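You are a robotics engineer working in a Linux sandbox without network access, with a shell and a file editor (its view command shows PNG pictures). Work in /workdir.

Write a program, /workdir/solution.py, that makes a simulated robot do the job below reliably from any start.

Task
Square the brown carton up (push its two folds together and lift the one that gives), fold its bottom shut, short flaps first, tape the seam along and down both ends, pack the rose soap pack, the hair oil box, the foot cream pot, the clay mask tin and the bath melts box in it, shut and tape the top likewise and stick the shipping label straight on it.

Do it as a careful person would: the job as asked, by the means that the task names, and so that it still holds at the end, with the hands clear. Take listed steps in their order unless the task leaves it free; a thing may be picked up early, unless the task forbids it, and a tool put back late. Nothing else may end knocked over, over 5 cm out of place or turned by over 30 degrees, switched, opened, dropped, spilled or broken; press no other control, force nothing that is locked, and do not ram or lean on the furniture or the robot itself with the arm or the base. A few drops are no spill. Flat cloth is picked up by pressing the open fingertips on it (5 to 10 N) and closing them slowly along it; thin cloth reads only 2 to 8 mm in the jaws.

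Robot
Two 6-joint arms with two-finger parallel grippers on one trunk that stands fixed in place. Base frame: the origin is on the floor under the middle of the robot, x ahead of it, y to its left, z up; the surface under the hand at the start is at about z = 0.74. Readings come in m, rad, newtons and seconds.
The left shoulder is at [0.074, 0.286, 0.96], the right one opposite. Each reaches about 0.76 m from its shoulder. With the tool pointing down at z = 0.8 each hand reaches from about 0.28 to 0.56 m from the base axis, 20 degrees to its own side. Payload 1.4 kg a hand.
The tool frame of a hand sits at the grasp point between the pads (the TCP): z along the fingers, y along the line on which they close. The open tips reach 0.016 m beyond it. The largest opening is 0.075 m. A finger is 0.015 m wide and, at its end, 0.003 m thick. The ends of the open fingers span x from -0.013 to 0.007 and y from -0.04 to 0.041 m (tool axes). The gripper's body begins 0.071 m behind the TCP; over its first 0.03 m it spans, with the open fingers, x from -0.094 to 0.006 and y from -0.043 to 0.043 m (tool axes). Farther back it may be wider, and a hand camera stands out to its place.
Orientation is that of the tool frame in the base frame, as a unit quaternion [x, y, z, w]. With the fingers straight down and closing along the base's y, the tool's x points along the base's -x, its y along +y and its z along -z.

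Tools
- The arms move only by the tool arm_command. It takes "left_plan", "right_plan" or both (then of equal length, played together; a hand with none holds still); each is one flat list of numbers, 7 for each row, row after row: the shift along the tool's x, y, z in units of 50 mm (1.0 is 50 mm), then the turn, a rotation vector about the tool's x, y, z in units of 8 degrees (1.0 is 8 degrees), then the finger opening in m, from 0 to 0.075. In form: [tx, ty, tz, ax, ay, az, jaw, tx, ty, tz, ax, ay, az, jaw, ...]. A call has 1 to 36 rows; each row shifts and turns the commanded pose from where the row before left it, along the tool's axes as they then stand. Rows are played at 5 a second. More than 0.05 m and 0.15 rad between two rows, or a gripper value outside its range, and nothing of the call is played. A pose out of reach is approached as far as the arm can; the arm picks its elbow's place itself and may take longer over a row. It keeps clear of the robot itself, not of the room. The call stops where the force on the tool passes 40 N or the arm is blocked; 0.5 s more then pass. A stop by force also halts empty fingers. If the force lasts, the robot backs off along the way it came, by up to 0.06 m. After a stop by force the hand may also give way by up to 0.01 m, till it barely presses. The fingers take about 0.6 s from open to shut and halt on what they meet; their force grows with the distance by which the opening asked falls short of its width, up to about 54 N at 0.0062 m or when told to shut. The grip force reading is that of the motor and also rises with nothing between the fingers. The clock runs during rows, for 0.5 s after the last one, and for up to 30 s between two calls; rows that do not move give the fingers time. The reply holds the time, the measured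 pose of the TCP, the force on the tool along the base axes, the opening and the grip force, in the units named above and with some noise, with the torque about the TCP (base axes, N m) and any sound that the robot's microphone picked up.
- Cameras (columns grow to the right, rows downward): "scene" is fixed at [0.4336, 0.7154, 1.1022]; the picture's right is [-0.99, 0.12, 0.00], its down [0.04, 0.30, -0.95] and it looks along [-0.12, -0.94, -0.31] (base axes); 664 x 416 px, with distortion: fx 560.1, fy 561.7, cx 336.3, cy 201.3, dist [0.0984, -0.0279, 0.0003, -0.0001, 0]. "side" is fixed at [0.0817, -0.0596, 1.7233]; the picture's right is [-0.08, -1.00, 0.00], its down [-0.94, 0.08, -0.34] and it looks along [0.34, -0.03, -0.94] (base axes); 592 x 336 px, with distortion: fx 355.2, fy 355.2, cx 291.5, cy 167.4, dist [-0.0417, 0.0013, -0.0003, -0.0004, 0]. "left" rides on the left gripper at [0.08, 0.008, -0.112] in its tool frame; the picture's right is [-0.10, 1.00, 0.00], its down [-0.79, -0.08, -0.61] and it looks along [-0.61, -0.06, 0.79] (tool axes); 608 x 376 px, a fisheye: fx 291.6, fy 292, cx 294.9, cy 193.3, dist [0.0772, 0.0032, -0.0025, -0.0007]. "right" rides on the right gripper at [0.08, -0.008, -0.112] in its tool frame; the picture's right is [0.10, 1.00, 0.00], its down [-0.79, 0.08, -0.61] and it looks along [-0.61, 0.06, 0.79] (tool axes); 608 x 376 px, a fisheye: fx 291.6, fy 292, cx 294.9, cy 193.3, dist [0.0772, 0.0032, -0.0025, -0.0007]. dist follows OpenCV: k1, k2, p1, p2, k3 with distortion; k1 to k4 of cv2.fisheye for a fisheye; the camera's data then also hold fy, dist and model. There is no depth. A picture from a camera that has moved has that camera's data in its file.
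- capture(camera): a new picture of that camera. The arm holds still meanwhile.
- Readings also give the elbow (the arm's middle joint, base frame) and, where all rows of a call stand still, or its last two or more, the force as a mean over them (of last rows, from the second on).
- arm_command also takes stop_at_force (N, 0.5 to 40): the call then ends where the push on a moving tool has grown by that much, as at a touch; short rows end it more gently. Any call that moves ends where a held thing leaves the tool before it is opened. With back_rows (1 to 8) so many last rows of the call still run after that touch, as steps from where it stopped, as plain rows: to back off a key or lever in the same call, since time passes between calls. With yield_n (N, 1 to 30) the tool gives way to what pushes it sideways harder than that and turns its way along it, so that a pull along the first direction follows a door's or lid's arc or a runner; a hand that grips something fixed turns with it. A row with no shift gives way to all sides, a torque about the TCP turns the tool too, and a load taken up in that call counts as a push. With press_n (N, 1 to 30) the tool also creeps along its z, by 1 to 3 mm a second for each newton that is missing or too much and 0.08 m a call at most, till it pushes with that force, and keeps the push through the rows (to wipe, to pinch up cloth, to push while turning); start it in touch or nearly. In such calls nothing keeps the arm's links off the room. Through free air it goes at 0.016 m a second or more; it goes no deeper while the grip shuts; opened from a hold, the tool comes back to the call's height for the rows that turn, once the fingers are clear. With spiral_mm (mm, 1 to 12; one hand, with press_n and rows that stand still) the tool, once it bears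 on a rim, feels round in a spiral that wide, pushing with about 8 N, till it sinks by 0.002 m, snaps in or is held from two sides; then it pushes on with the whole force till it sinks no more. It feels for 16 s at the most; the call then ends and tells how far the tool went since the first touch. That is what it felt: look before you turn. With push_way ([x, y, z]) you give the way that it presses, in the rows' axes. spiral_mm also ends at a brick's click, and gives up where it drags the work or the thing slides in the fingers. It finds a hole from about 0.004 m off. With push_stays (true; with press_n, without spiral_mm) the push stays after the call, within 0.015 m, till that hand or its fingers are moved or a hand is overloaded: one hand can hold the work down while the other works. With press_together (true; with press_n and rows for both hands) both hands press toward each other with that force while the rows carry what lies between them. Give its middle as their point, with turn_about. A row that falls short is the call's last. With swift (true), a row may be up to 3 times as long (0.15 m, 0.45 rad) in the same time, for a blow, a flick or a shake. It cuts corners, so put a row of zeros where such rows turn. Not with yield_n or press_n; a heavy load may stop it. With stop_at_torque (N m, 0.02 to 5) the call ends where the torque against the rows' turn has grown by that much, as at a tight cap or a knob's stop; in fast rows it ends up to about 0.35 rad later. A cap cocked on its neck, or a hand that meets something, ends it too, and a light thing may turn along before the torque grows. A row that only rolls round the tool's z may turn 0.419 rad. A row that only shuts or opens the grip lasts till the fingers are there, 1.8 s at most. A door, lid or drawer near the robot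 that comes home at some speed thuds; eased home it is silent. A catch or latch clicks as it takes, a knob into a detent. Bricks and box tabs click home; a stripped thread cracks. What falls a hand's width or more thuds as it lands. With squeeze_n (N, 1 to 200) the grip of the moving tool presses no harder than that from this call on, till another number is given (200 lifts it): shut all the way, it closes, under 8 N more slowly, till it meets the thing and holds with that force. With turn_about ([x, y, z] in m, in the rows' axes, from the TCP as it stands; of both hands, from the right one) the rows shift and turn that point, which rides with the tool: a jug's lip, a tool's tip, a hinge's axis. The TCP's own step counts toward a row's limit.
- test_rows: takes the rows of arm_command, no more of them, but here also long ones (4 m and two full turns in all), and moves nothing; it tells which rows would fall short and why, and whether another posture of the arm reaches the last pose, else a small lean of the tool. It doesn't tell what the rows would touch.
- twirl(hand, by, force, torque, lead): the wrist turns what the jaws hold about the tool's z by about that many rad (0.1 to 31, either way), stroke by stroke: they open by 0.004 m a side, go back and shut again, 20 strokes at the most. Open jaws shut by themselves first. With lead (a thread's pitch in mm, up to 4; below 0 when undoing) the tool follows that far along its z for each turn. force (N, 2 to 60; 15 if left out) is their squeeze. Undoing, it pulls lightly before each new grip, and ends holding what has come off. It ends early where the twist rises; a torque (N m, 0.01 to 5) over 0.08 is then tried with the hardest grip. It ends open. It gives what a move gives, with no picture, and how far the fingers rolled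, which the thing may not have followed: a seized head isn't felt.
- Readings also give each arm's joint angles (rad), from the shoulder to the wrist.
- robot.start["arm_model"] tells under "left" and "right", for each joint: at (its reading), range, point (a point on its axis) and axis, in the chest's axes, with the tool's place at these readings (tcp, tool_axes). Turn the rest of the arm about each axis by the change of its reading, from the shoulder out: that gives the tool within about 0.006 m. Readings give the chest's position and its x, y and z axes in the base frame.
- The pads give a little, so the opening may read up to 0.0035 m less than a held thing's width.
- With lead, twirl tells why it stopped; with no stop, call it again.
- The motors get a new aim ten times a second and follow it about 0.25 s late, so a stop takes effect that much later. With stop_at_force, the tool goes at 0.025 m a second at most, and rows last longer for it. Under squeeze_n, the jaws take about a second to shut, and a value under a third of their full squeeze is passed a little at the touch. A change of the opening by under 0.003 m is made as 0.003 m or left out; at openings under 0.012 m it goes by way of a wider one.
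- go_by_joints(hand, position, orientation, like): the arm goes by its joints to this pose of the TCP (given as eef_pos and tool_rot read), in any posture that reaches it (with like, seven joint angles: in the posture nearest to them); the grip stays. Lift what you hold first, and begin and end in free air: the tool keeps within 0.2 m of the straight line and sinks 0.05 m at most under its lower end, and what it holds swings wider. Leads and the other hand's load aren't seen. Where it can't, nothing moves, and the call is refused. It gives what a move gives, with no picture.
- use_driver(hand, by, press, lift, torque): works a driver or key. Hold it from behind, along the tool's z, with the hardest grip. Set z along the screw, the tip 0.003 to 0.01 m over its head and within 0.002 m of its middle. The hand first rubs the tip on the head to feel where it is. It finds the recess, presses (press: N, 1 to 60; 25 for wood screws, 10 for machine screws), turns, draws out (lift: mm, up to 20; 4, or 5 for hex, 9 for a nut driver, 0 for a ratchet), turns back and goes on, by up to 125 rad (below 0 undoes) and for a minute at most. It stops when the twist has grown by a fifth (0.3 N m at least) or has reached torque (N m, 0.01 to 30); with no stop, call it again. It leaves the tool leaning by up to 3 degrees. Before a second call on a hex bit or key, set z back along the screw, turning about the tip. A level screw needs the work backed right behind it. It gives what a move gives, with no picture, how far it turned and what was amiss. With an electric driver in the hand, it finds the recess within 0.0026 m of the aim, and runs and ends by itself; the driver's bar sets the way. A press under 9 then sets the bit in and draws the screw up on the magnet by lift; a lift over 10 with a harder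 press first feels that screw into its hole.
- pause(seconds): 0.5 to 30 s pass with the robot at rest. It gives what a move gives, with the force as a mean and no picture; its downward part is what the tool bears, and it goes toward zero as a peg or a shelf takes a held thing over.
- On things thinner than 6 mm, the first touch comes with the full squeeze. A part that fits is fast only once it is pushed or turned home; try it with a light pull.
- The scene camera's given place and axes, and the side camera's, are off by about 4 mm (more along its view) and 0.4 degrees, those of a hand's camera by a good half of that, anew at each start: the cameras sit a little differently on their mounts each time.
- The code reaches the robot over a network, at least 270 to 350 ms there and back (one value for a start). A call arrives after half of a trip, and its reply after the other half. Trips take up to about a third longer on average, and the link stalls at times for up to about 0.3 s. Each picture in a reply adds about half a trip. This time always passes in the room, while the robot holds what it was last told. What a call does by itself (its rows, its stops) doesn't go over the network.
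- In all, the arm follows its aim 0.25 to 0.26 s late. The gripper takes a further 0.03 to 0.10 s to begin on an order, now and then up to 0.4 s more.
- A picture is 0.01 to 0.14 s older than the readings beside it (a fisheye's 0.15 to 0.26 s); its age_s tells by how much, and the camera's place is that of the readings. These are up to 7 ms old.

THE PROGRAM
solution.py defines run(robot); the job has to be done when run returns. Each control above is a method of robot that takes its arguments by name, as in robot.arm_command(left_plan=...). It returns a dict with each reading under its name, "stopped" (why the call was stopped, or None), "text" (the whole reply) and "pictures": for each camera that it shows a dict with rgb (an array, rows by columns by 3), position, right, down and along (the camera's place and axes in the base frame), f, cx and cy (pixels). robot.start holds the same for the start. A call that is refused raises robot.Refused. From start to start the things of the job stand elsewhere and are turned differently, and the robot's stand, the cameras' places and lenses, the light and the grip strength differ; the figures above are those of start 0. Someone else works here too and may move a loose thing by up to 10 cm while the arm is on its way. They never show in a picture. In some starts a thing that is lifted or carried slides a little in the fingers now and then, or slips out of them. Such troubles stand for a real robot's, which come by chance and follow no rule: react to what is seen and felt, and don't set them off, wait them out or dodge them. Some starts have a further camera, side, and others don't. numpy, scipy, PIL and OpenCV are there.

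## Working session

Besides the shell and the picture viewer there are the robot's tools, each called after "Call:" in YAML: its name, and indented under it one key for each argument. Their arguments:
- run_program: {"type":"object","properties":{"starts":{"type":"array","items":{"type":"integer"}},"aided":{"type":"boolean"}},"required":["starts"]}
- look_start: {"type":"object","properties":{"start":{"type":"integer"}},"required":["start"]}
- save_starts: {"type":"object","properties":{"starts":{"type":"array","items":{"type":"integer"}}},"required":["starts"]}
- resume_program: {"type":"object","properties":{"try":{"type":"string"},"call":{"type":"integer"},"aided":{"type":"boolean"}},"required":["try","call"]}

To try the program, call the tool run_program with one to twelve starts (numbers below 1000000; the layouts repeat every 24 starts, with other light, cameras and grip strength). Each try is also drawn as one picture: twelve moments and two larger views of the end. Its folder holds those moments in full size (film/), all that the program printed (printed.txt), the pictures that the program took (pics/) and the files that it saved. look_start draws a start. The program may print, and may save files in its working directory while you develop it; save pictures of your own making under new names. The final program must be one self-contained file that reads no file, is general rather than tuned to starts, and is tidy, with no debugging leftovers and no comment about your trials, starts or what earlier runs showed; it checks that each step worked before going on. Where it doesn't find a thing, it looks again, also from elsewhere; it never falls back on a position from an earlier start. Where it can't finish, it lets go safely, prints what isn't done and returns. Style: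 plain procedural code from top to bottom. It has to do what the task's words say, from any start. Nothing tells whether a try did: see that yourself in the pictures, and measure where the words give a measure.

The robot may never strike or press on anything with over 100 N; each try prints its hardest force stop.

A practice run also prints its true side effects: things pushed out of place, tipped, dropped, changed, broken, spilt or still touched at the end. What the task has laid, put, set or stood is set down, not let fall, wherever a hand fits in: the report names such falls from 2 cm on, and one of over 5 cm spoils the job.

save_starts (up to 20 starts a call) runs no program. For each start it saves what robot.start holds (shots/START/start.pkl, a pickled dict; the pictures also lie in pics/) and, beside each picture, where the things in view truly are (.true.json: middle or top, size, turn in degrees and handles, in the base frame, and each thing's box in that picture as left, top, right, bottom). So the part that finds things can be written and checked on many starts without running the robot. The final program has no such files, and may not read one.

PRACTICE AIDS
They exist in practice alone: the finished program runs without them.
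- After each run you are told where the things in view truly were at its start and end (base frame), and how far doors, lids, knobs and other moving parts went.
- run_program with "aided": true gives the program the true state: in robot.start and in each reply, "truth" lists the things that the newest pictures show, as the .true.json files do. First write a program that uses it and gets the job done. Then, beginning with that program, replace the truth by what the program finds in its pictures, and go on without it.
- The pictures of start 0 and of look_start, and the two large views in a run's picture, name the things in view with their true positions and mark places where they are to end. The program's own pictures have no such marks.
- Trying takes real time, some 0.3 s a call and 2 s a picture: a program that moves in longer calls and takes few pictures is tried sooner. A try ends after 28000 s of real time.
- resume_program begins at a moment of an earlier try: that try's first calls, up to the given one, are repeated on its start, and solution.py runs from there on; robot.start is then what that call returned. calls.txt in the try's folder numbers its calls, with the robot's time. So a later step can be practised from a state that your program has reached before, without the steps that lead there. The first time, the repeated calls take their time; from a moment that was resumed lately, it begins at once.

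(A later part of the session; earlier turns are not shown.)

View /workdir/tmp/a.png

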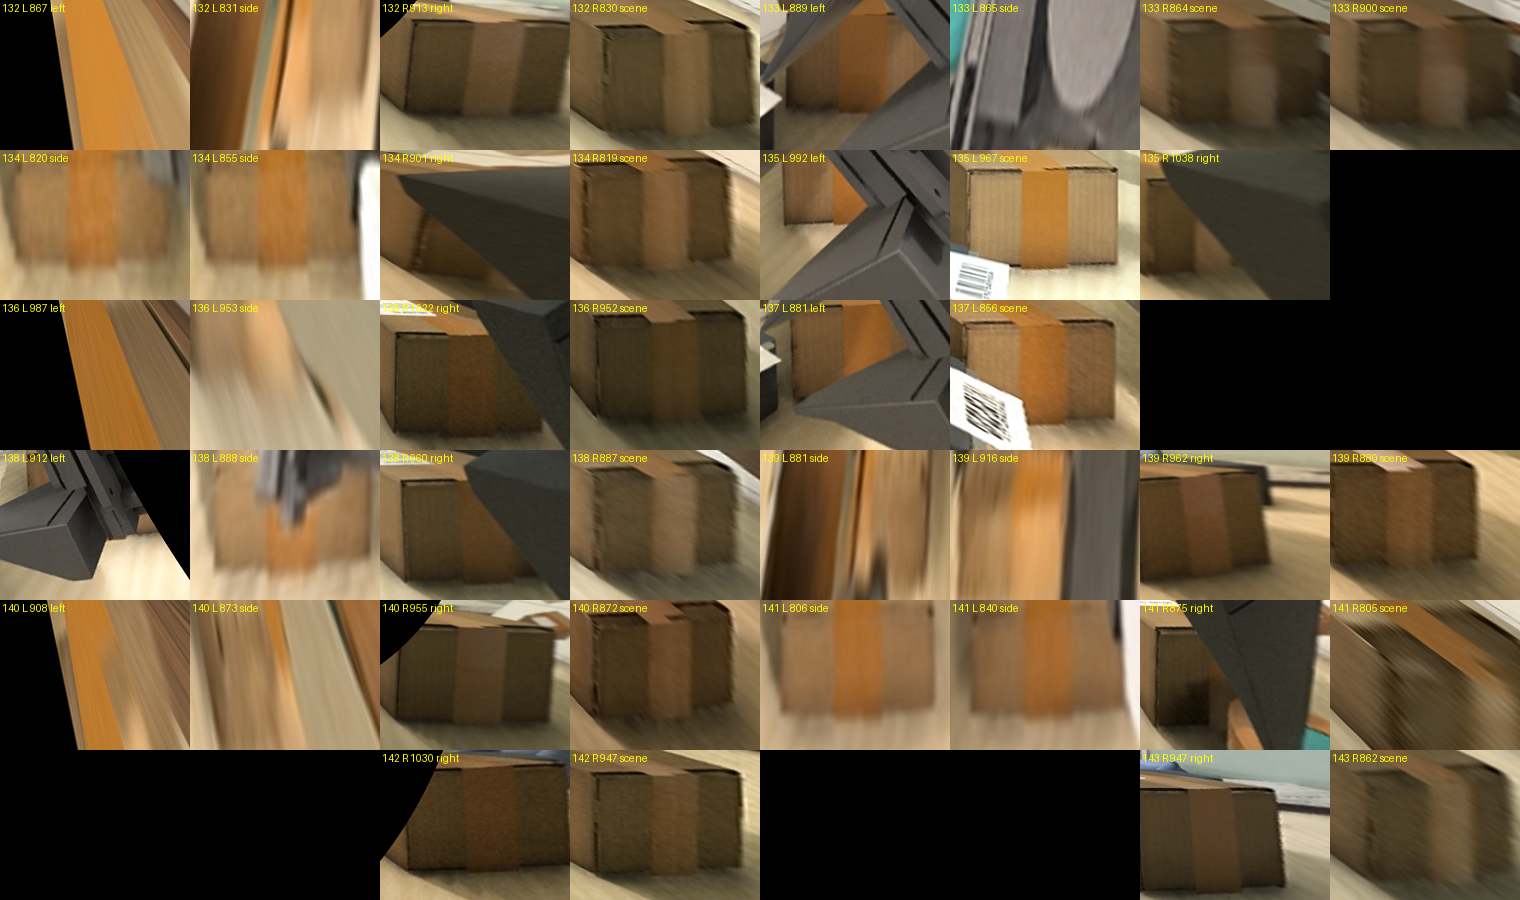

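Call:
run_program:
  starts: [120,121,122,123,124,125,126,127,128,129,130,131]

```text
start 120: the program ran to its end; ended at 1700 s after 904 calls; force stops 0; side effects: none; picture: runs/117_start120/film.png
truly, at the start (base frame, m): brown carton middle [0.355, -0.184, 0.742], turned -65.0 degrees; rose soap pack middle [0.277, 0.166, 0.754], turned -105.0 degrees; brown carton inside top [0.316, -0.201, 0.818], turned -65.0 degrees; hair oil box middle [0.352, 0.128, 0.757], turned -99.0 degrees; foot cream pot middle [0.267, -0.01, 0.759], turned 115.0 degrees; clay mask tin middle [0.46, -0.009, 0.754], turned 36.0 degrees; bath melts box middle [0.569, -0.179, 0.758], turned -163.0 degrees; shipping label middle [0.459, 0.178, 0.815], turned -87.0 degrees; brown carton left wall middle [0.342, -0.156, 0.748], turned to 2.0 degrees (shut 90.0, open 0.0); brown carton left bottom flap middle [0.267, -0.191, 0.748], turned to 0.0 degrees (shut 90.0, open 0.0); brown carton front bottom flap middle [0.276, -0.22, 0.742], turned to 0.0 degrees (shut 90.0, open 0.0); brown carton left top flap middle [0.417, -0.122, 0.748], turned to 0.0 degrees (shut 90.0, open 0.0); brown carton back wall middle [0.418, -0.32, 0.751], turned to 178.0 degrees (shut 90.0, open 0.0); brown carton front top flap middle [0.433, -0.147, 0.742], turned to 0.0 degrees (shut 90.0, open 0.0); brown carton back bottom flap middle [0.339, -0.356, 0.751], turned to 0.0 degrees (shut 90.0, open 0.0); brown carton right wall middle [0.43, -0.347, 0.744], turned to 2.0 degrees (shut 90.0, open 0.0)
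truly, at the end (base frame, m): brown carton middle [0.463, -0.212, 0.79], turned -66.0 degrees; shipping label middle [0.36, -0.258, 0.841], turned -156.0 degrees; purple face cloth middle [0.302, 0.384, 0.768], its own corners [[0.325, 0.497, 0.743], [0.361, 0.38, 0.745], [0.268, 0.27, 0.743], [0.366, 0.402, 0.786]], 21% lying open; brown carton back top flap middle [0.359, -0.262, 0.838], turned to 90.3 degrees (shut 90.0, open 0.0); brown carton right top flap middle [0.421, -0.308, 0.834], turned to 90.0 degrees (shut 90.0, open 0.0); brown carton back wall middle [0.324, -0.278, 0.79], turned to 91.3 degrees (shut 90.0, open 0.0); brown carton right wall middle [0.437, -0.342, 0.79], turned to 88.7 degrees (shut 90.0, open 0.0); brown carton front top flap middle [0.428, -0.227, 0.838], turned to 90.3 degrees (shut 90.0, open 0.0); teal tape gun middle [0.407, -0.525, 0.769], turned 19.0 degrees; brown carton left top flap middle [0.366, -0.182, 0.834], turned to 90.0 degrees (shut 90.0, open 0.0); brown carton back bottom flap middle [0.359, -0.262, 0.742], turned to 90.0 degrees (shut 90.0, open 0.0); brown carton left wall middle [0.35, -0.147, 0.79], turned to 88.7 degrees (shut 90.0, open 0.0); brown carton left bottom flap middle [0.366, -0.182, 0.745], turned to 89.7 degrees (shut 90.0, open 0.0); blue sleep shorts middle [0.557, 0.356, 0.772], its own corners (two of the hem, then the upper outer ends) [[0.605, 0.316, 0.741], [0.585, 0.426, 0.741], [0.608, 0.443, 0.766], [0.648, 0.313, 0.745]], the middle of its top edge [0.565, 0.441, 0.785], 19% lying open; sponge middle [0.28, -0.8, 0.856]; label feeder middle [0.485, 0.179, 0.777], turned -87.0 degrees
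truly, parts that move: brown carton left wall turns from 90 (shut) to 0 (open) degrees: 2 at the start, 2 to 102.9 on the way, 88.7 at the end; brown carton left bottom flap turns from 90 (shut) to 0 (open) degrees: 0 at the start, -1.1 to 127.5 on the way, 89.7 at the end; brown carton front bottom flap turns from 90 (shut) to 0 (open) degrees: 0 at the start, -2.3 to 90.3 on the way, 90 at the end; brown carton left top flap turns from 90 (shut) to 0 (open) degrees: 0 at the start, -67.5 to 126.1 on the way, 90 at the end; brown carton back wall turns from 90 (shut) to 0 (open) degrees: 178 at the start, 47.7 to 178 on the way, 91.3 at the end; brown carton front top flap turns from 90 (shut) to 0 (open) degrees: 0 at the start, -37.1 to 90.3 on the way, 90.3 at the end; brown carton back bottom flap turns from 90 (shut) to 0 (open) degrees: 0 at the start, -28.2 to 90.3 on the way, 90 at the end; brown carton right wall turns from 90 (shut) to 0 (open) degrees: 2 at the start, 2 to 132.3 on the way, 88.7 at the end
The carton is packed, sealed and labelled.

start 121: the program ran to its end; ended at 1774 s after 945 calls; force stops 4, the hardest at 50 N; side effects: none; picture: runs/117_start121/film.png
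truly, at the start (base frame, m): brown carton middle [0.475, -0.184, 0.742], turned -90.0 degrees; rose soap pack middle [0.413, 0.121, 0.754], turned -18.0 degrees; brown carton inside top [0.433, -0.184, 0.818], turned -90.0 degrees; hair oil box middle [0.563, 0.181, 0.757], turned -88.0 degrees; foot cream pot middle [0.393, 0.012, 0.759], turned 24.0 degrees; clay mask tin middle [0.549, 0.028, 0.754], turned 32.0 degrees; bath melts box middle [0.726, -0.135, 0.758], turned -122.0 degrees; shipping label middle [0.662, 0.093, 0.815], turned -101.0 degrees; purple face cloth middle [0.452, 0.384, 0.768], its own corners [[0.475, 0.497, 0.743], [0.511, 0.38, 0.745], [0.418, 0.27, 0.743], [0.516, 0.402, 0.786]], 21% lying open; brown carton back bottom flap middle [0.388, -0.334, 0.751], turned to 0.0 degrees (shut 90.0, open 0.0); brown carton back wall middle [0.475, -0.334, 0.751], turned to 178.0 degrees (shut 90.0, open 0.0); soap dish middle [0.1, -0.8, 0.852], turned 180.0 degrees; sponge middle [0.43, -0.8, 0.856]; soap dispenser pump middle [0.3, -0.89, 0.998], slid to -0.0 (shut 0.0, open 0.013); brown carton front bottom flap middle [0.389, -0.184, 0.742], turned to 0.0 degrees (shut 90.0, open 0.0); brown carton back top flap middle [0.561, -0.334, 0.751], turned to 0.0 degrees (shut 90.0, open 0.0)
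truly, at the end (base frame, m): brown carton middle [0.517, -0.176, 0.79], turned -58.0 degrees; shipping label middle [0.425, -0.237, 0.84], turned -147.0 degrees; brown carton back top flap middle [0.42, -0.238, 0.838], turned to 90.3 degrees (shut 90.0, open 0.0); brown carton back wall middle [0.388, -0.258, 0.79], turned to 90.4 degrees (shut 90.0, open 0.0); purple face cloth middle [0.452, 0.384, 0.768], its own corners [[0.475, 0.497, 0.743], [0.511, 0.38, 0.745], [0.418, 0.27, 0.743], [0.516, 0.402, 0.786]], 21% lying open; brown carton right top flap middle [0.489, -0.275, 0.834], turned to 90.0 degrees (shut 90.0, open 0.0); brown carton left top flap middle [0.416, -0.159, 0.834], turned to 90.0 degrees (shut 90.0, open 0.0); brown carton front top flap middle [0.485, -0.196, 0.838], turned to 90.2 degrees (shut 90.0, open 0.0); brown carton left wall middle [0.395, -0.127, 0.79], turned to 89.6 degrees (shut 90.0, open 0.0); brown carton left bottom flap middle [0.416, -0.159, 0.745], turned to 89.7 degrees (shut 90.0, open 0.0); brown carton front bottom flap middle [0.485, -0.196, 0.742], turned to 90.0 degrees (shut 90.0, open 0.0); soap dish middle [0.1, -0.8, 0.852], turned 180.0 degrees
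truly, parts that move: brown carton back bottom flap turns from 90 (shut) to 0 (open) degrees: 0 at the start, -14.6 to 90.3 on the way, 90 at the end; brown carton back wall turns from 90 (shut) to 0 (open) degrees: 178 at the start, 46.2 to 178 on the way, 90.4 at the end; soap dispenser pump slides from 0 (shut) to 13 (open) mm: -0 at the start, -0 to -0 on the way, -0 at the end; brown carton front bottom flap turns from 90 (shut) to 0 (open) degrees: 0 at the start, -2 to 90.3 on the way, 90 at the end; brown carton back top flap turns from 90 (shut) to 0 (open) degrees: 0 at the start, -14.9 to 90.3 on the way, 90.3 at the end; brown carton left bottom flap turns from 90 (shut) to 0 (open) degrees: 0 at the start, 0 to 129.6 on the way, 89.7 at the end; brown carton left wall turns from 90 (shut) to 0 (open) degrees: 2 at the start, 2 to 133.8 on the way, 89.6 at the end; brown carton left top flap turns from 90 (shut) to 0 (open) degrees: 0 at the start, -68.1 to 129 on the way, 90 at the end
Trouble: the hair oil box has been moved to a tight place.
The carton is packed, sealed and labelled.

start 122: the program ran to its end; ended at 1872 s after 988 calls; force stops 0; side effects: none; picture: runs/117_start122/film.png
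truly, at the start (base frame, m): rose soap pack middle [0.378, 0.086, 0.754], turned -70.0 degrees; brown carton inside top [0.378, -0.215, 0.818], turned -89.0 degrees; hair oil box middle [0.388, -0.032, 0.757], turned 103.0 degrees; foot cream pot middle [0.461, -0.047, 0.759], turned -75.0 degrees; clay mask tin middle [0.577, -0.049, 0.754], turned -87.0 degrees; bath melts box middle [0.66, -0.171, 0.758], turned -95.0 degrees; shipping label middle [0.489, 0.104, 0.815], turned -61.0 degrees; brown carton left bottom flap middle [0.338, -0.185, 0.748], turned to 0.0 degrees (shut 90.0, open 0.0); brown carton front bottom flap middle [0.334, -0.215, 0.742], turned to 0.0 degrees (shut 90.0, open 0.0); brown carton left wall middle [0.42, -0.184, 0.748], turned to 2.0 degrees (shut 90.0, open 0.0); brown carton back bottom flap middle [0.336, -0.365, 0.751], turned to 0.0 degrees (shut 90.0, open 0.0); brown carton left top flap middle [0.503, -0.183, 0.748], turned to 0.0 degrees (shut 90.0, open 0.0); brown carton back wall middle [0.422, -0.364, 0.751], turned to 178.0 degrees (shut 90.0, open 0.0); brown carton front top flap middle [0.507, -0.213, 0.742], turned to 0.0 degrees (shut 90.0, open 0.0); brown carton right bottom flap middle [0.34, -0.395, 0.744], turned to -0.0 degrees (shut 90.0, open 0.0); brown carton right wall middle [0.422, -0.394, 0.744], turned to 2.0 degrees (shut 90.0, open 0.0)
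truly, at the end (base frame, m): brown carton middle [0.512, -0.212, 0.79], turned -61.0 degrees; shipping label middle [0.416, -0.268, 0.84], turned -151.0 degrees; brown carton back top flap middle [0.412, -0.27, 0.838], turned to 90.3 degrees (shut 90.0, open 0.0); brown carton back wall middle [0.378, -0.289, 0.79], turned to 91.2 degrees (shut 90.0, open 0.0); purple face cloth middle [0.402, 0.334, 0.768], its own corners [[0.425, 0.447, 0.743], [0.461, 0.33, 0.745], [0.368, 0.22, 0.743], [0.466, 0.352, 0.786]], 21% lying open; brown carton right top flap middle [0.477, -0.311, 0.834], turned to 90.0 degrees (shut 90.0, open 0.0); brown carton left top flap middle [0.412, -0.19, 0.834], turned to 90.0 degrees (shut 90.0, open 0.0); brown carton right wall middle [0.496, -0.344, 0.79], turned to 88.8 degrees (shut 90.0, open 0.0); brown carton front top flap middle [0.478, -0.231, 0.838], turned to 90.2 degrees (shut 90.0, open 0.0); brown carton back bottom flap middle [0.412, -0.27, 0.742], turned to 90.0 degrees (shut 90.0, open 0.0); brown carton left wall middle [0.393, -0.157, 0.79], turned to 88.8 degrees (shut 90.0, open 0.0); brown carton left bottom flap middle [0.412, -0.19, 0.745], turned to 89.7 degrees (shut 90.0, open 0.0); teal tape gun middle [0.536, -0.56, 0.769], turned 22.0 degrees
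truly, parts that move: brown carton left bottom flap turns from 90 (shut) to 0 (open) degrees: 0 at the start, -1.4 to 123.2 on the way, 89.7 at the end; brown carton front bottom flap turns from 90 (shut) to 0 (open) degrees: 0 at the start, -1.5 to 90.3 on the way, 90 at the end; brown carton left wall turns from 90 (shut) to 0 (open) degrees: 2 at the start, 2 to 103 on the way, 88.8 at the end; brown carton back bottom flap turns from 90 (shut) to 0 (open) degrees: 0 at the start, -14.4 to 90.3 on the way, 90 at the end; brown carton left top flap turns from 90 (shut) to 0 (open) degrees: 0 at the start, -68.4 to 126.7 on the way, 90 at the end; brown carton back wall turns from 90 (shut) to 0 (open) degrees: 178 at the start, 46.4 to 178 on the way, 91.2 at the end; brown carton front top flap turns from 90 (shut) to 0 (open) degrees: 0 at the start, -37.2 to 90.3 on the way, 90.2 at the end; brown carton right bottom flap turns from 90 (shut) to 0 (open) degrees: -0 at the start, -0.8 to 135.1 on the way, 89.7 at the end
Trouble: the foot cream pot has been moved to a tight place.
Trouble: a thing has slipped from the fingers.
Trouble: a thing has slipped from the fingers.
The carton is packed, sealed and labelled.

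start 123: the program ran to its end; ended at 1836 s after 1004 calls; force stops 0; side effects: none; picture: runs/117_start123/film.png
truly, at the start (base frame, m): brown carton middle [0.375, -0.105, 0.742], turned -90.0 degrees; rose soap pack middle [0.257, 0.204, 0.754], turned 66.0 degrees; brown carton inside top [0.333, -0.105, 0.818], turned -90.0 degrees; hair oil box middle [0.394, 0.24, 0.757], turned -119.0 degrees; foot cream pot middle [0.347, 0.14, 0.759], turned 87.0 degrees; clay mask tin middle [0.451, 0.057, 0.754], turned 37.0 degrees; bath melts box middle [0.544, 0.042, 0.758], turned -46.0 degrees; shipping label middle [0.522, 0.182, 0.815], turned -78.0 degrees; brown carton left bottom flap middle [0.293, -0.075, 0.748], turned to 0.0 degrees (shut 90.0, open 0.0); brown carton front bottom flap middle [0.289, -0.105, 0.742], turned to 0.0 degrees (shut 90.0, open 0.0); brown carton left wall middle [0.375, -0.075, 0.748], turned to 2.0 degrees (shut 90.0, open 0.0); brown carton back bottom flap middle [0.289, -0.255, 0.751], turned to 0.0 degrees (shut 90.0, open 0.0); brown carton left top flap middle [0.457, -0.075, 0.748], turned to 0.0 degrees (shut 90.0, open 0.0); brown carton back wall middle [0.375, -0.255, 0.751], turned to 178.0 degrees (shut 90.0, open 0.0); brown carton front top flap middle [0.461, -0.105, 0.742], turned to 0.0 degrees (shut 90.0, open 0.0); brown carton back top flap middle [0.461, -0.255, 0.751], turned to 0.0 degrees (shut 90.0, open 0.0)
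truly, at the end (base frame, m): brown carton middle [0.473, -0.151, 0.79], turned -61.0 degrees; shipping label middle [0.376, -0.207, 0.84], turned -152.0 degrees; purple face cloth middle [0.302, 0.435, 0.768], its own corners [[0.325, 0.547, 0.743], [0.36, 0.43, 0.745], [0.268, 0.32, 0.743], [0.366, 0.452, 0.786]], 21% lying open; brown carton back top flap middle [0.373, -0.209, 0.838], turned to 90.3 degrees (shut 90.0, open 0.0); teal tape gun middle [0.407, -0.442, 0.769], turned 16.0 degrees; brown carton back wall middle [0.34, -0.227, 0.79], turned to 90.4 degrees (shut 90.0, open 0.0); brown carton right top flap middle [0.44, -0.249, 0.834], turned to 90.0 degrees (shut 90.0, open 0.0); brown carton right wall middle [0.459, -0.283, 0.79], turned to 89.6 degrees (shut 90.0, open 0.0); brown carton front top flap middle [0.44, -0.17, 0.838], turned to 90.3 degrees (shut 90.0, open 0.0); brown carton left top flap middle [0.373, -0.129, 0.834], turned to 90.0 degrees (shut 90.0, open 0.0); sponge middle [0.28, -0.75, 0.856]; blue sleep shorts middle [0.557, 0.406, 0.772], its own corners (two of the hem, then the upper outer ends) [[0.605, 0.366, 0.741], [0.585, 0.476, 0.741], [0.608, 0.493, 0.766], [0.648, 0.363, 0.745]], the middle of its top edge [0.565, 0.491, 0.785], 19% lying open; brown carton left wall middle [0.354, -0.096, 0.79], turned to 89.6 degrees (shut 90.0, open 0.0); brown carton left bottom flap middle [0.373, -0.129, 0.745], turned to 89.7 degrees (shut 90.0, open 0.0); soap dispenser pump middle [0.15, -0.84, 0.998], slid to -0.0 (shut 0.0, open 0.013)
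truly, parts that move: brown carton left bottom flap turns from 90 (shut) to 0 (open) degrees: 0 at the start, -0.2 to 127.7 on the way, 89.7 at the end; brown carton front bottom flap turns from 90 (shut) to 0 (open) degrees: 0 at the start, -6.6 to 90.3 on the way, 90 at the end; brown carton left wall turns from 90 (shut) to 0 (open) degrees: 2 at the start, 2 to 134.3 on the way, 89.6 at the end; brown carton back bottom flap turns from 90 (shut) to 0 (open) degrees: 0 at the start, -27.3 to 90.3 on the way, 90 at the end; brown carton left top flap turns from 90 (shut) to 0 (open) degrees: 0 at the start, -59.7 to 129 on the way, 90 at the end; brown carton back wall turns from 90 (shut) to 0 (open) degrees: 178 at the start, 45.7 to 178 on the way, 90.4 at the end; brown carton front top flap turns from 90 (shut) to 0 (open) degrees: 0 at the start, -37.5 to 90.3 on the way, 90.3 at the end; brown carton back top flap turns from 90 (shut) to 0 (open) degrees: 0 at the start, -14.5 to 90.3 on the way, 90.3 at the end
Trouble: a thing has slipped from the fingers.
Trouble: a place is out of reach of the right arm.
Trouble: a place is out of reach of the right arm.
Trouble: a place is out of reach of the right arm.
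Trouble: a place is out of reach of the right arm.
Trouble: a place is out of reach of the right arm.
Trouble: the clay mask tin has been moved to a tight place.
The carton is packed, sealed and labelled.

start 124: the program ran to its end; ended at 1054 s after 521 calls; force stops 0; side effects: none; picture: runs/117_start124/film.png
truly, at the start (base frame, m): brown carton middle [0.425, -0.255, 0.742], turned -90.0 degrees; rose soap pack middle [0.322, 0.071, 0.754], turned 162.0 degrees; brown carton inside top [0.383, -0.255, 0.818], turned -90.0 degrees; hair oil box middle [0.45, 0.06, 0.757], turned 96.0 degrees; foot cream pot middle [0.307, -0.035, 0.759], turned 71.0 degrees; clay mask tin middle [0.439, -0.099, 0.754], turned 64.0 degrees; bath melts box middle [0.675, -0.049, 0.758], turned -158.0 degrees; shipping label middle [0.54, 0.015, 0.815], turned -90.0 degrees; brown carton front bottom flap middle [0.339, -0.255, 0.742], turned to 0.0 degrees (shut 90.0, open 0.0); brown carton left bottom flap middle [0.343, -0.225, 0.748], turned to 0.0 degrees (shut 90.0, open 0.0); purple face cloth middle [0.352, 0.284, 0.768], its own corners [[0.375, 0.397, 0.743], [0.411, 0.28, 0.745], [0.318, 0.17, 0.743], [0.416, 0.302, 0.786]], 21% lying open; brown carton back bottom flap middle [0.339, -0.405, 0.751], turned to 0.0 degrees (shut 90.0, open 0.0); brown carton left wall middle [0.425, -0.225, 0.748], turned to 2.0 degrees (shut 90.0, open 0.0); brown carton right bottom flap middle [0.343, -0.435, 0.744], turned to -0.0 degrees (shut 90.0, open 0.0); brown carton back wall middle [0.425, -0.405, 0.751], turned to 178.0 degrees (shut 90.0, open 0.0); brown carton right wall middle [0.425, -0.435, 0.744], turned to 2.0 degrees (shut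 90.0, open 0.0)
truly, at the end (base frame, m): brown carton middle [0.348, -0.251, 0.864], turned -53.0 degrees; rose soap pack middle [0.322, 0.071, 0.754], turned 162.0 degrees; brown carton inside top [0.409, -0.205, 0.906], turned -53.0 degrees; hair oil box middle [0.45, 0.06, 0.757], turned 96.0 degrees; foot cream pot middle [0.307, -0.035, 0.759], turned 71.0 degrees; clay mask tin middle [0.561, -0.08, 0.754], turned 94.0 degrees; bath melts box middle [0.387, -0.018, 0.758], turned -151.0 degrees; shipping label middle [0.54, 0.015, 0.815], turned -90.0 degrees; brown carton front bottom flap middle [0.372, -0.233, 0.935], turned to 53.0 degrees (shut 90.0, open 0.0); brown carton right bottom flap middle [0.45, -0.259, 0.91], turned to 87.3 degrees (shut 90.0, open 0.0); brown carton right wall middle [0.474, -0.29, 0.864], turned to 89.8 degrees (shut 90.0, open 0.0); purple face cloth middle [0.352, 0.284, 0.768], its own corners [[0.375, 0.397, 0.743], [0.411, 0.28, 0.745], [0.318, 0.17, 0.743], [0.416, 0.302, 0.786]], 21% lying open; brown carton front top flap middle [0.348, -0.251, 0.778], turned to 0.4 degrees (shut 90.0, open 0.0); brown carton left bottom flap middle [0.367, -0.15, 0.91], turned to 87.3 degrees (shut 90.0, open 0.0); brown carton back bottom flap middle [0.446, -0.177, 0.935], turned to 52.9 degrees (shut 90.0, open 0.0); brown carton left wall middle [0.344, -0.12, 0.864], turned to 89.8 degrees (shut 90.0, open 0.0)
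truly, parts that move: brown carton front bottom flap turns from 90 (shut) to 0 (open) degrees: 0 at the start, -2 to 90.3 on the way, 53 at the end; brown carton left bottom flap turns from 90 (shut) to 0 (open) degrees: 0 at the start, -0.6 to 129.6 on the way, 87.3 at the end; brown carton back bottom flap turns from 90 (shut) to 0 (open) degrees: 0 at the start, -16.1 to 90.3 on the way, 52.9 at the end; brown carton left wall turns from 90 (shut) to 0 (open) degrees: 2 at the start, 2 to 132.8 on the way, 89.8 at the end; brown carton right bottom flap turns from 90 (shut) to 0 (open) degrees: -0 at the start, -0 to 129.3 on the way, 87.3 at the end; brown carton back wall turns from 90 (shut) to 0 (open) degrees: 178 at the start, 47.2 to 178 on the way, 90.2 at the end; brown carton right wall turns from 90 (shut) to 0 (open) degrees: 2 at the start, 2 to 132.8 on the way, 89.8 at the end; brown carton left top flap turns from 90 (shut) to 0 (open) degrees: 0 at the start, 0 to 1.4 on the way, 0.9 at the end
Trouble: a place is out of reach of the right arm.
Trouble: a place is out of reach of the right arm.
Trouble: a thing has slipped from the fingers.
Trouble: the gun is not seen.
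Trouble: the gun is not seen.
Trouble: the gun is not seen.
Trouble: the gun is not seen.
Trouble: the gun is not seen.
Trouble: the gun is not seen.
Not done: tape the bottom, turn the carton over, open its top, pack the rose soap pack, pack the hair oil box, pack the foot cream pot, pack the clay mask tin, pack the bath melts box, fold the short top flaps, fold the long top flaps, tape the top, stick the label on, put the tape gun back, draw the hands back.

start 125: the program ran to its end; ended at 1613 s after 862 calls; force stops 0; side effects: none; picture: runs/117_start125/film.png
truly, at the start (base frame, m): brown carton middle [0.475, -0.205, 0.742], turned -90.0 degrees; rose soap pack middle [0.355, 0.127, 0.754], turned 13.0 degrees; brown carton inside top [0.433, -0.205, 0.818], turned -90.0 degrees; hair oil box middle [0.491, 0.075, 0.757], turned 145.0 degrees; foot cream pot middle [0.343, 0.033, 0.759], turned 177.0 degrees; clay mask tin middle [0.429, -0.024, 0.754], turned -161.0 degrees; bath melts box middle [0.535, -0.059, 0.758], turned -39.0 degrees; shipping label middle [0.59, 0.065, 0.815], turned -90.0 degrees; brown carton front bottom flap middle [0.389, -0.205, 0.742], turned to 0.0 degrees (shut 90.0, open 0.0); brown carton left bottom flap middle [0.393, -0.175, 0.748], turned to 0.0 degrees (shut 90.0, open 0.0); brown carton back bottom flap middle [0.389, -0.355, 0.751], turned to 0.0 degrees (shut 90.0, open 0.0); brown carton left wall middle [0.475, -0.175, 0.748], turned to 2.0 degrees (shut 90.0, open 0.0); purple face cloth middle [0.402, 0.334, 0.768], its own corners [[0.425, 0.447, 0.743], [0.461, 0.33, 0.745], [0.368, 0.22, 0.743], [0.466, 0.352, 0.786]], 21% lying open; brown carton right bottom flap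 middle [0.393, -0.385, 0.744], turned to -0.0 degrees (shut 90.0, open 0.0); brown carton back wall middle [0.475, -0.355, 0.751], turned to 178.0 degrees (shut 90.0, open 0.0); brown carton right wall middle [0.475, -0.385, 0.744], turned to 2.0 degrees (shut 90.0, open 0.0)
truly, at the end (base frame, m): brown carton middle [0.495, -0.218, 0.79], turned -63.0 degrees; shipping label middle [0.396, -0.269, 0.84], turned -153.0 degrees; brown carton back top flap middle [0.392, -0.271, 0.838], turned to 90.3 degrees (shut 90.0, open 0.0); brown carton back wall middle [0.358, -0.289, 0.79], turned to 90.8 degrees (shut 90.0, open 0.0); brown carton right top flap middle [0.457, -0.315, 0.834], turned to 90.0 degrees (shut 90.0, open 0.0); purple face cloth middle [0.402, 0.334, 0.768], its own corners [[0.425, 0.447, 0.743], [0.461, 0.33, 0.745], [0.368, 0.22, 0.743], [0.466, 0.352, 0.786]], 21% lying open; brown carton left top flap middle [0.396, -0.192, 0.834], turned to 90.0 degrees (shut 90.0, open 0.0); brown carton right wall middle [0.475, -0.348, 0.79], turned to 89.2 degrees (shut 90.0, open 0.0); brown carton front top flap middle [0.461, -0.235, 0.838], turned to 90.3 degrees (shut 90.0, open 0.0); brown carton back bottom flap middle [0.392, -0.271, 0.742], turned to 90.0 degrees (shut 90.0, open 0.0); brown carton left wall middle [0.378, -0.158, 0.79], turned to 89.2 degrees (shut 90.0, open 0.0); brown carton left bottom flap middle [0.396, -0.192, 0.745], turned to 89.7 degrees (shut 90.0, open 0.0); teal tape gun middle [0.509, -0.577, 0.769], turned 7.0 degrees
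truly, parts that move: brown carton front bottom flap turns from 90 (shut) to 0 (open) degrees: 0 at the start, -1.5 to 90.3 on the way, 90 at the end; brown carton left bottom flap turns from 90 (shut) to 0 (open) degrees: 0 at the start, -0.3 to 134 on the way, 89.7 at the end; brown carton back bottom flap turns from 90 (shut) to 0 (open) degrees: 0 at the start, -14.2 to 90.3 on the way, 90 at the end; brown carton left wall turns from 90 (shut) to 0 (open) degrees: 2 at the start, 2 to 106.6 on the way, 89.2 at the end; brown carton right bottom flap turns from 90 (shut) to 0 (open) degrees: -0 at the start, -0 to 127.5 on the way, 89.7 at the end; brown carton back wall turns from 90 (shut) to 0 (open) degrees: 178 at the start, 46 to 178 on the way, 90.8 at the end; brown carton right wall turns from 90 (shut) to 0 (open) degrees: 2 at the start, 2 to 134 on the way, 89.2 at the end; brown carton left top flap turns from 90 (shut) to 0 (open) degrees: 0 at the start, -72 to 121.4 on the way, 90 at the end
Trouble: the bath melts box has been moved to a tight place.
The carton is packed, sealed and labelled.

start 126: the program ran to its end; ended at 1715 s after 935 calls; force stops 0; side effects: none; picture: runs/117_start126/film.png
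truly, at the start (base frame, m): brown carton middle [0.525, -0.155, 0.742], turned -90.0 degrees; rose soap pack middle [0.443, 0.167, 0.754], turned 77.0 degrees; brown carton inside top [0.483, -0.155, 0.818], turned -90.0 degrees; hair oil box middle [0.535, 0.183, 0.757], turned 78.0 degrees; foot cream pot middle [0.4, -0.02, 0.759], turned -7.0 degrees; clay mask tin middle [0.543, 0.063, 0.754], turned 20.0 degrees; bath melts box middle [0.421, 0.079, 0.758], turned 4.0 degrees; shipping label middle [0.64, 0.115, 0.815], turned -90.0 degrees; purple face cloth middle [0.452, 0.385, 0.768], its own corners [[0.475, 0.497, 0.743], [0.511, 0.38, 0.745], [0.418, 0.271, 0.743], [0.516, 0.402, 0.786]], 21% lying open; brown carton left bottom flap middle [0.443, -0.125, 0.748], turned to 0.0 degrees (shut 90.0, open 0.0); brown carton front bottom flap middle [0.439, -0.155, 0.742], turned to 0.0 degrees (shut 90.0, open 0.0); brown carton back bottom flap middle [0.439, -0.305, 0.751], turned to 0.0 degrees (shut 90.0, open 0.0); brown carton left wall middle [0.525, -0.125, 0.748], turned to 2.0 degrees (shut 90.0, open 0.0); brown carton right bottom flap middle [0.443, -0.335, 0.744], turned to -0.0 degrees (shut 90.0, open 0.0); brown carton back wall middle [0.525, -0.305, 0.751], turned to 178.0 degrees (shut 90.0, open 0.0); brown carton right wall middle [0.525, -0.335, 0.744], turned to 2.0 degrees (shut 90.0, open 0.0)
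truly, at the end (base frame, m): brown carton middle [0.514, -0.212, 0.79], turned -60.0 degrees; shipping label middle [0.417, -0.27, 0.84], turned -150.0 degrees; brown carton back top flap middle [0.414, -0.27, 0.838], turned to 90.3 degrees (shut 90.0, open 0.0); brown carton back wall middle [0.381, -0.289, 0.79], turned to 90.3 degrees (shut 90.0, open 0.0); brown carton right top flap middle [0.482, -0.31, 0.834], turned to 90.0 degrees (shut 90.0, open 0.0); purple face cloth middle [0.452, 0.385, 0.768], its own corners [[0.475, 0.497, 0.743], [0.511, 0.38, 0.745], [0.418, 0.271, 0.743], [0.516, 0.402, 0.786]], 21% lying open; brown carton left top flap middle [0.414, -0.191, 0.834], turned to 90.0 degrees (shut 90.0, open 0.0); brown carton right wall middle [0.501, -0.344, 0.79], turned to 89.7 degrees (shut 90.0, open 0.0); brown carton front top flap middle [0.481, -0.231, 0.838], turned to 90.3 degrees (shut 90.0, open 0.0); brown carton back bottom flap middle [0.414, -0.27, 0.742], turned to 90.0 degrees (shut 90.0, open 0.0); brown carton left wall middle [0.394, -0.158, 0.79], turned to 89.7 degrees (shut 90.0, open 0.0); brown carton left bottom flap middle [0.414, -0.191, 0.745], turned to 89.7 degrees (shut 90.0, open 0.0); teal tape gun middle [0.561, -0.526, 0.769], turned 10.0 degrees; soap dish middle [0.1, -0.8, 0.852], turned -180.0 degrees
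truly, parts that move: brown carton left bottom flap turns from 90 (shut) to 0 (open) degrees: 0 at the start, -1.3 to 132.9 on the way, 89.7 at the end; brown carton front bottom flap turns from 90 (shut) to 0 (open) degrees: 0 at the start, -1.5 to 90.3 on the way, 90 at the end; brown carton back bottom flap turns from 90 (shut) to 0 (open) degrees: 0 at the start, -14.7 to 90.3 on the way, 90 at the end; brown carton left wall turns from 90 (shut) to 0 (open) degrees: 2 at the start, 2 to 104.7 on the way, 89.7 at the end; brown carton right bottom flap turns from 90 (shut) to 0 (open) degrees: -0 at the start, -0 to 113.2 on the way, 89.7 at the end; brown carton back wall turns from 90 (shut) to 0 (open) degrees: 178 at the start, 45.8 to 178 on the way, 90.3 at the end; brown carton right wall turns from 90 (shut) to 0 (open) degrees: 2 at the start, 2 to 134.2 on the way, 89.7 at the end; brown carton left top flap turns from 90 (shut) to 0 (open) degrees: 0 at the start, -74.3 to 122.7 on the way, 90 at the end
Trouble: a thing has slipped from the fingers.
The carton is packed, sealed and labelled.

start 127: the program ran to its end; ended at 1672 s after 904 calls; force stops 0; side effects: none; picture: runs/117_start127/film.png
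truly, at the start (base frame, m): brown carton middle [0.43, -0.193, 0.742], turned -78.0 degrees; rose soap pack middle [0.336, 0.162, 0.754], turned 76.0 degrees; brown carton inside top [0.389, -0.202, 0.818], turned -78.0 degrees; hair oil box middle [0.485, 0.008, 0.757], turned -63.0 degrees; foot cream pot middle [0.371, -0.026, 0.759], turned -120.0 degrees; clay mask tin middle [0.293, -0.045, 0.754], turned 4.0 degrees; bath melts box middle [0.625, 0.05, 0.758], turned 146.0 degrees; shipping label middle [0.432, 0.181, 0.815], turned -83.0 degrees; purple face cloth middle [0.352, 0.384, 0.768], its own corners [[0.375, 0.497, 0.743], [0.411, 0.38, 0.745], [0.318, 0.27, 0.743], [0.416, 0.402, 0.786]], 21% lying open; brown carton left bottom flap middle [0.343, -0.181, 0.748], turned to 0.0 degrees (shut 90.0, open 0.0); brown carton front bottom flap middle [0.346, -0.212, 0.742], turned to 0.0 degrees (shut 90.0, open 0.0); brown carton left wall middle [0.424, -0.164, 0.748], turned to 2.0 degrees (shut 90.0, open 0.0); brown carton left top flap middle [0.504, -0.146, 0.748], turned to 0.0 degrees (shut 90.0, open 0.0); brown carton front top flap middle [0.515, -0.174, 0.742], turned to 0.0 degrees (shut 90.0, open 0.0); brown carton back bottom flap middle [0.378, -0.358, 0.751], turned to 0.0 degrees (shut 90.0, open 0.0); brown carton back wall middle [0.463, -0.339, 0.751], turned to 178.0 degrees (shut 90.0, open 0.0)
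truly, at the end (base frame, m): brown carton middle [0.498, -0.204, 0.79], turned -62.0 degrees; shipping label middle [0.403, -0.259, 0.84], turned -152.0 degrees; purple face cloth middle [0.352, 0.384, 0.768], its own corners [[0.375, 0.497, 0.743], [0.411, 0.38, 0.745], [0.318, 0.27, 0.743], [0.416, 0.402, 0.786]], 21% lying open; brown carton back top flap middle [0.397, -0.26, 0.838], turned to 90.3 degrees (shut 90.0, open 0.0); brown carton back wall middle [0.363, -0.278, 0.79], turned to 91.2 degrees (shut 90.0, open 0.0); brown carton right top flap middle [0.462, -0.302, 0.834], turned to 90.0 degrees (shut 90.0, open 0.0); brown carton left top flap middle [0.399, -0.18, 0.834], turned to 90.0 degrees (shut 90.0, open 0.0); brown carton right wall middle [0.481, -0.335, 0.79], turned to 88.8 degrees (shut 90.0, open 0.0); brown carton front top flap middle [0.464, -0.222, 0.838], turned to 90.3 degrees (shut 90.0, open 0.0); brown carton back bottom flap middle [0.397, -0.26, 0.742], turned to 90.0 degrees (shut 90.0, open 0.0); teal tape gun middle [0.454, -0.526, 0.769], turned 8.0 degrees; brown carton left wall middle [0.38, -0.147, 0.79], turned to 88.8 degrees (shut 90.0, open 0.0); brown carton left bottom flap middle [0.399, -0.18, 0.745], turned to 89.7 degrees (shut 90.0, open 0.0); label feeder middle [0.457, 0.184, 0.777], turned -83.0 degrees; sponge middle [0.33, -0.8, 0.856]; blue sleep shorts middle [0.607, 0.356, 0.772], its own corners (two of the hem, then the upper outer ends) [[0.655, 0.316, 0.741], [0.635, 0.426, 0.741], [0.658, 0.443, 0.766], [0.698, 0.313, 0.745]], the middle of its top edge [0.615, 0.441, 0.785], 19% lying open
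truly, parts that move: brown carton left bottom flap turns from 90 (shut) to 0 (open) degrees: 0 at the start, 0 to 131.4 on the way, 89.7 at the end; brown carton front bottom flap turns from 90 (shut) to 0 (open) degrees: 0 at the start, -1.8 to 90.3 on the way, 90 at the end; brown carton left wall turns from 90 (shut) to 0 (open) degrees: 2 at the start, 2 to 132.9 on the way, 88.8 at the end; brown carton left top flap turns from 90 (shut) to 0 (open) degrees: 0 at the start, -68.8 to 125.9 on the way, 90 at the end; brown carton front top flap turns from 90 (shut) to 0 (open) degrees: 0 at the start, -35.4 to 90.3 on the way, 90.3 at the end; brown carton back bottom flap turns from 90 (shut) to 0 (open) degrees: 0 at the start, -16.7 to 90.3 on the way, 90 at the end; brown carton back wall turns from 90 (shut) to 0 (open) degrees: 178 at the start, 47.1 to 178 on the way, 91.2 at the end; brown carton right bottom flap turns from 90 (shut) to 0 (open) degrees: -0 at the start, -0.1 to 127.7 on the way, 89.7 at the end
The carton is packed, sealed and labelled.

start 128: the program ran to its end; ended at 1684 s after 940 calls; force stops 0; side effects: none; picture: runs/117_start128/film.png
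truly, at the start (base frame, m): brown carton middle [0.465, -0.113, 0.742], turned -82.0 degrees; rose soap pack middle [0.318, 0.181, 0.754], turned -160.0 degrees; brown carton inside top [0.423, -0.119, 0.818], turned -82.0 degrees; hair oil box middle [0.422, 0.209, 0.757], turned -107.0 degrees; foot cream pot middle [0.326, 0.073, 0.759], turned 12.0 degrees; clay mask tin middle [0.463, 0.077, 0.754], turned 104.0 degrees; bath melts box middle [0.712, 0.144, 0.758], turned 116.0 degrees; shipping label middle [0.514, 0.231, 0.815], turned -86.0 degrees; purple face cloth middle [0.352, 0.434, 0.768], its own corners [[0.375, 0.547, 0.743], [0.411, 0.43, 0.745], [0.318, 0.32, 0.743], [0.416, 0.452, 0.786]], 21% lying open; brown carton left bottom flap middle [0.379, -0.095, 0.748], turned to 0.0 degrees (shut 90.0, open 0.0); brown carton front bottom flap middle [0.379, -0.125, 0.742], turned to 0.0 degrees (shut 90.0, open 0.0); brown carton left wall middle [0.461, -0.083, 0.748], turned to 2.0 degrees (shut 90.0, open 0.0); brown carton back bottom flap middle [0.4, -0.274, 0.751], turned to 0.0 degrees (shut 90.0, open 0.0); brown carton right bottom flap middle [0.408, -0.303, 0.744], turned to -0.0 degrees (shut 90.0, open 0.0); brown carton back wall middle [0.485, -0.262, 0.751], turned to 178.0 degrees (shut 90.0, open 0.0); brown carton left top flap middle [0.542, -0.072, 0.748], turned to 0.0 degrees (shut 90.0, open 0.0)
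truly, at the end (base frame, m): brown carton middle [0.479, -0.148, 0.79], turned -66.0 degrees; shipping label middle [0.373, -0.197, 0.84], turned -158.0 degrees; purple face cloth middle [0.352, 0.434, 0.768], its own corners [[0.375, 0.547, 0.743], [0.411, 0.43, 0.745], [0.318, 0.32, 0.743], [0.416, 0.452, 0.786]], 21% lying open; brown carton back top flap middle [0.374, -0.196, 0.838], turned to 90.3 degrees (shut 90.0, open 0.0); brown carton right top flap middle [0.436, -0.243, 0.834], turned to 90.0 degrees (shut 90.0, open 0.0); brown carton back wall middle [0.339, -0.211, 0.79], turned to 90.8 degrees (shut 90.0, open 0.0); brown carton right wall middle [0.451, -0.278, 0.79], turned to 89.2 degrees (shut 90.0, open 0.0); teal tape gun middle [0.451, -0.45, 0.769], turned 18.0 degrees; brown carton front top flap middle [0.444, -0.164, 0.838], turned to 90.3 degrees (shut 90.0, open 0.0); sponge middle [0.33, -0.75, 0.856]; brown carton left top flap middle [0.382, -0.117, 0.834], turned to 90.0 degrees (shut 90.0, open 0.0); brown carton back bottom flap middle [0.374, -0.196, 0.742], turned to 90.0 degrees (shut 90.0, open 0.0); soap dispenser pump middle [0.2, -0.84, 0.998], slid to -0.0 (shut 0.0, open 0.013); brown carton left wall middle [0.366, -0.082, 0.79], turned to 89.2 degrees (shut 90.0, open 0.0); label feeder middle [0.54, 0.233, 0.777], turned -86.0 degrees; brown carton left bottom flap middle [0.382, -0.117, 0.745], turned to 89.7 degrees (shut 90.0, open 0.0)
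truly, parts that move: brown carton left bottom flap turns from 90 (shut) to 0 (open) degrees: 0 at the start, -0.5 to 128.6 on the way, 89.7 at the end; brown carton front bottom flap turns from 90 (shut) to 0 (open) degrees: 0 at the start, -2.8 to 90.3 on the way, 90 at the end; brown carton left wall turns from 90 (shut) to 0 (open) degrees: 2 at the start, 2 to 134.5 on the way, 89.2 at the end; brown carton back bottom flap turns from 90 (shut) to 0 (open) degrees: 0 at the start, -15.9 to 90.3 on the way, 90 at the end; brown carton right bottom flap turns from 90 (shut) to 0 (open) degrees: -0 at the start, -0.8 to 129.5 on the way, 89.7 at the end; brown carton back wall turns from 90 (shut) to 0 (open) degrees: 178 at the start, 45.5 to 178 on the way, 90.8 at the end; brown carton left top flap turns from 90 (shut) to 0 (open) degrees: 0 at the start, -65.7 to 125.1 on the way, 90 at the end; soap dispenser pump slides from 0 (shut) to 13 (open) mm: -0 at the start, -0 to -0 on the way, -0 at the end
The carton is packed, sealed and labelled.

start 129: the program ran to its end; ended at 1685 s after 912 calls; force stops 0; side effects: none; picture: runs/117_start129/film.png
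truly, at the start (base frame, m): brown carton middle [0.475, -0.155, 0.742], turned -90.0 degrees; rose soap pack middle [0.383, 0.198, 0.754], turned -70.0 degrees; brown carton inside top [0.433, -0.155, 0.818], turned -90.0 degrees; hair oil box middle [0.634, 0.006, 0.757], turned -27.0 degrees; foot cream pot middle [0.357, 0.051, 0.759], turned -60.0 degrees; clay mask tin middle [0.465, 0.035, 0.754], turned -105.0 degrees; bath melts box middle [0.539, 0.004, 0.758], turned -179.0 degrees; shipping label middle [0.59, 0.115, 0.815], turned -90.0 degrees; brown carton left bottom flap middle [0.393, -0.125, 0.748], turned to 0.0 degrees (shut 90.0, open 0.0); brown carton front bottom flap middle [0.389, -0.155, 0.742], turned to 0.0 degrees (shut 90.0, open 0.0); purple face cloth middle [0.402, 0.384, 0.768], its own corners [[0.425, 0.497, 0.743], [0.461, 0.38, 0.745], [0.368, 0.27, 0.743], [0.466, 0.402, 0.786]], 21% lying open; brown carton left wall middle [0.475, -0.125, 0.748], turned to 2.0 degrees (shut 90.0, open 0.0); brown carton back bottom flap middle [0.389, -0.305, 0.751], turned to 0.0 degrees (shut 90.0, open 0.0); brown carton right bottom flap middle [0.393, -0.335, 0.744], turned to -0.0 degrees (shut 90.0, open 0.0); brown carton back wall middle [0.475, -0.305, 0.751], turned to 178.0 degrees (shut 90.0, open 0.0); brown carton left top flap middle [0.557, -0.125, 0.748], turned to 0.0 degrees (shut 90.0, open 0.0)
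truly, at the end (base frame, m): brown carton middle [0.487, -0.174, 0.79], turned -60.0 degrees; shipping label middle [0.391, -0.234, 0.84], turned -150.0 degrees; brown carton back top flap middle [0.388, -0.233, 0.838], turned to 90.3 degrees (shut 90.0, open 0.0); purple face cloth middle [0.402, 0.384, 0.768], its own corners [[0.425, 0.497, 0.743], [0.461, 0.38, 0.745], [0.368, 0.27, 0.743], [0.466, 0.402, 0.786]], 21% lying open; brown carton back wall middle [0.355, -0.252, 0.79], turned to 90.4 degrees (shut 90.0, open 0.0); brown carton right top flap middle [0.455, -0.272, 0.834], turned to 90.0 degrees (shut 90.0, open 0.0); brown carton right wall middle [0.474, -0.305, 0.79], turned to 89.6 degrees (shut 90.0, open 0.0); brown carton left top flap middle [0.387, -0.153, 0.834], turned to 90.0 degrees (shut 90.0, open 0.0); brown carton front top flap middle [0.454, -0.193, 0.838], turned to 90.0 degrees (shut 90.0, open 0.0); brown carton back bottom flap middle [0.388, -0.233, 0.742], turned to 90.0 degrees (shut 90.0, open 0.0); brown carton left wall middle [0.367, -0.121, 0.79], turned to 89.6 degrees (shut 90.0, open 0.0); teal tape gun middle [0.509, -0.527, 0.769], turned 7.0 degrees; brown carton left bottom flap middle [0.387, -0.153, 0.745], turned to 89.7 degrees (shut 90.0, open 0.0); sponge middle [0.38, -0.8, 0.856]
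truly, parts that move: brown carton left bottom flap turns from 90 (shut) to 0 (open) degrees: 0 at the start, -0.4 to 128.6 on the way, 89.7 at the end; brown carton front bottom flap turns from 90 (shut) to 0 (open) degrees: 0 at the start, -2.4 to 90.3 on the way, 90 at the end; brown carton left wall turns from 90 (shut) to 0 (open) degrees: 2 at the start, 2 to 103.2 on the way, 89.6 at the end; brown carton back bottom flap turns from 90 (shut) to 0 (open) degrees: 0 at the start, -14.5 to 90.3 on the way, 90 at the end; brown carton right bottom flap turns from 90 (shut) to 0 (open) degrees: -0 at the start, -0 to 124.3 on the way, 89.7 at the end; brown carton back wall turns from 90 (shut) to 0 (open) degrees: 178 at the start, 46.1 to 178 on the way, 90.4 at the end; brown carton left top flap turns from 90 (shut) to 0 (open) degrees: 0 at the start, -54.1 to 124.5 on the way, 90 at the end; brown carton right wall turns from 90 (shut) to 0 (open) degrees: 2 at the start, 2 to 133.9 on the way, 89.6 at the end
Trouble: the hair oil box has been moved to a tight place.
The carton is packed, sealed and labelled.

start 130: the program ran to its end; ended at 1642 s after 478 calls; force stops 0; side effects: none; picture: runs/117_start130/film.png
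truly, at the start (base frame, m): brown carton middle [0.425, -0.155, 0.742], turned -90.0 degrees; rose soap pack middle [0.346, 0.183, 0.754], turned -73.0 degrees; brown carton inside top [0.383, -0.155, 0.818], turned -90.0 degrees; hair oil box middle [0.415, 0.145, 0.757], turned -94.0 degrees; foot cream pot middle [0.288, 0.047, 0.759], turned 159.0 degrees; clay mask tin middle [0.437, 0.016, 0.754], turned 55.0 degrees; bath melts box middle [0.594, -0.121, 0.758], turned -72.0 degrees; shipping label middle [0.54, 0.115, 0.815], turned -90.0 degrees; purple face cloth middle [0.352, 0.385, 0.768], its own corners [[0.375, 0.497, 0.743], [0.411, 0.38, 0.745], [0.318, 0.27, 0.743], [0.416, 0.402, 0.786]], 21% lying open; brown carton left bottom flap middle [0.343, -0.125, 0.748], turned to 0.0 degrees (shut 90.0, open 0.0); brown carton front bottom flap middle [0.339, -0.155, 0.742], turned to 0.0 degrees (shut 90.0, open 0.0); brown carton back bottom flap middle [0.339, -0.305, 0.751], turned to 0.0 degrees (shut 90.0, open 0.0); brown carton left wall middle [0.425, -0.125, 0.748], turned to 2.0 degrees (shut 90.0, open 0.0); brown carton back wall middle [0.425, -0.305, 0.751], turned to 178.0 degrees (shut 90.0, open 0.0); brown carton left top flap middle [0.507, -0.125, 0.748], turned to 0.0 degrees (shut 90.0, open 0.0); brown carton front top flap middle [0.511, -0.155, 0.742], turned to 0.0 degrees (shut 90.0, open 0.0)
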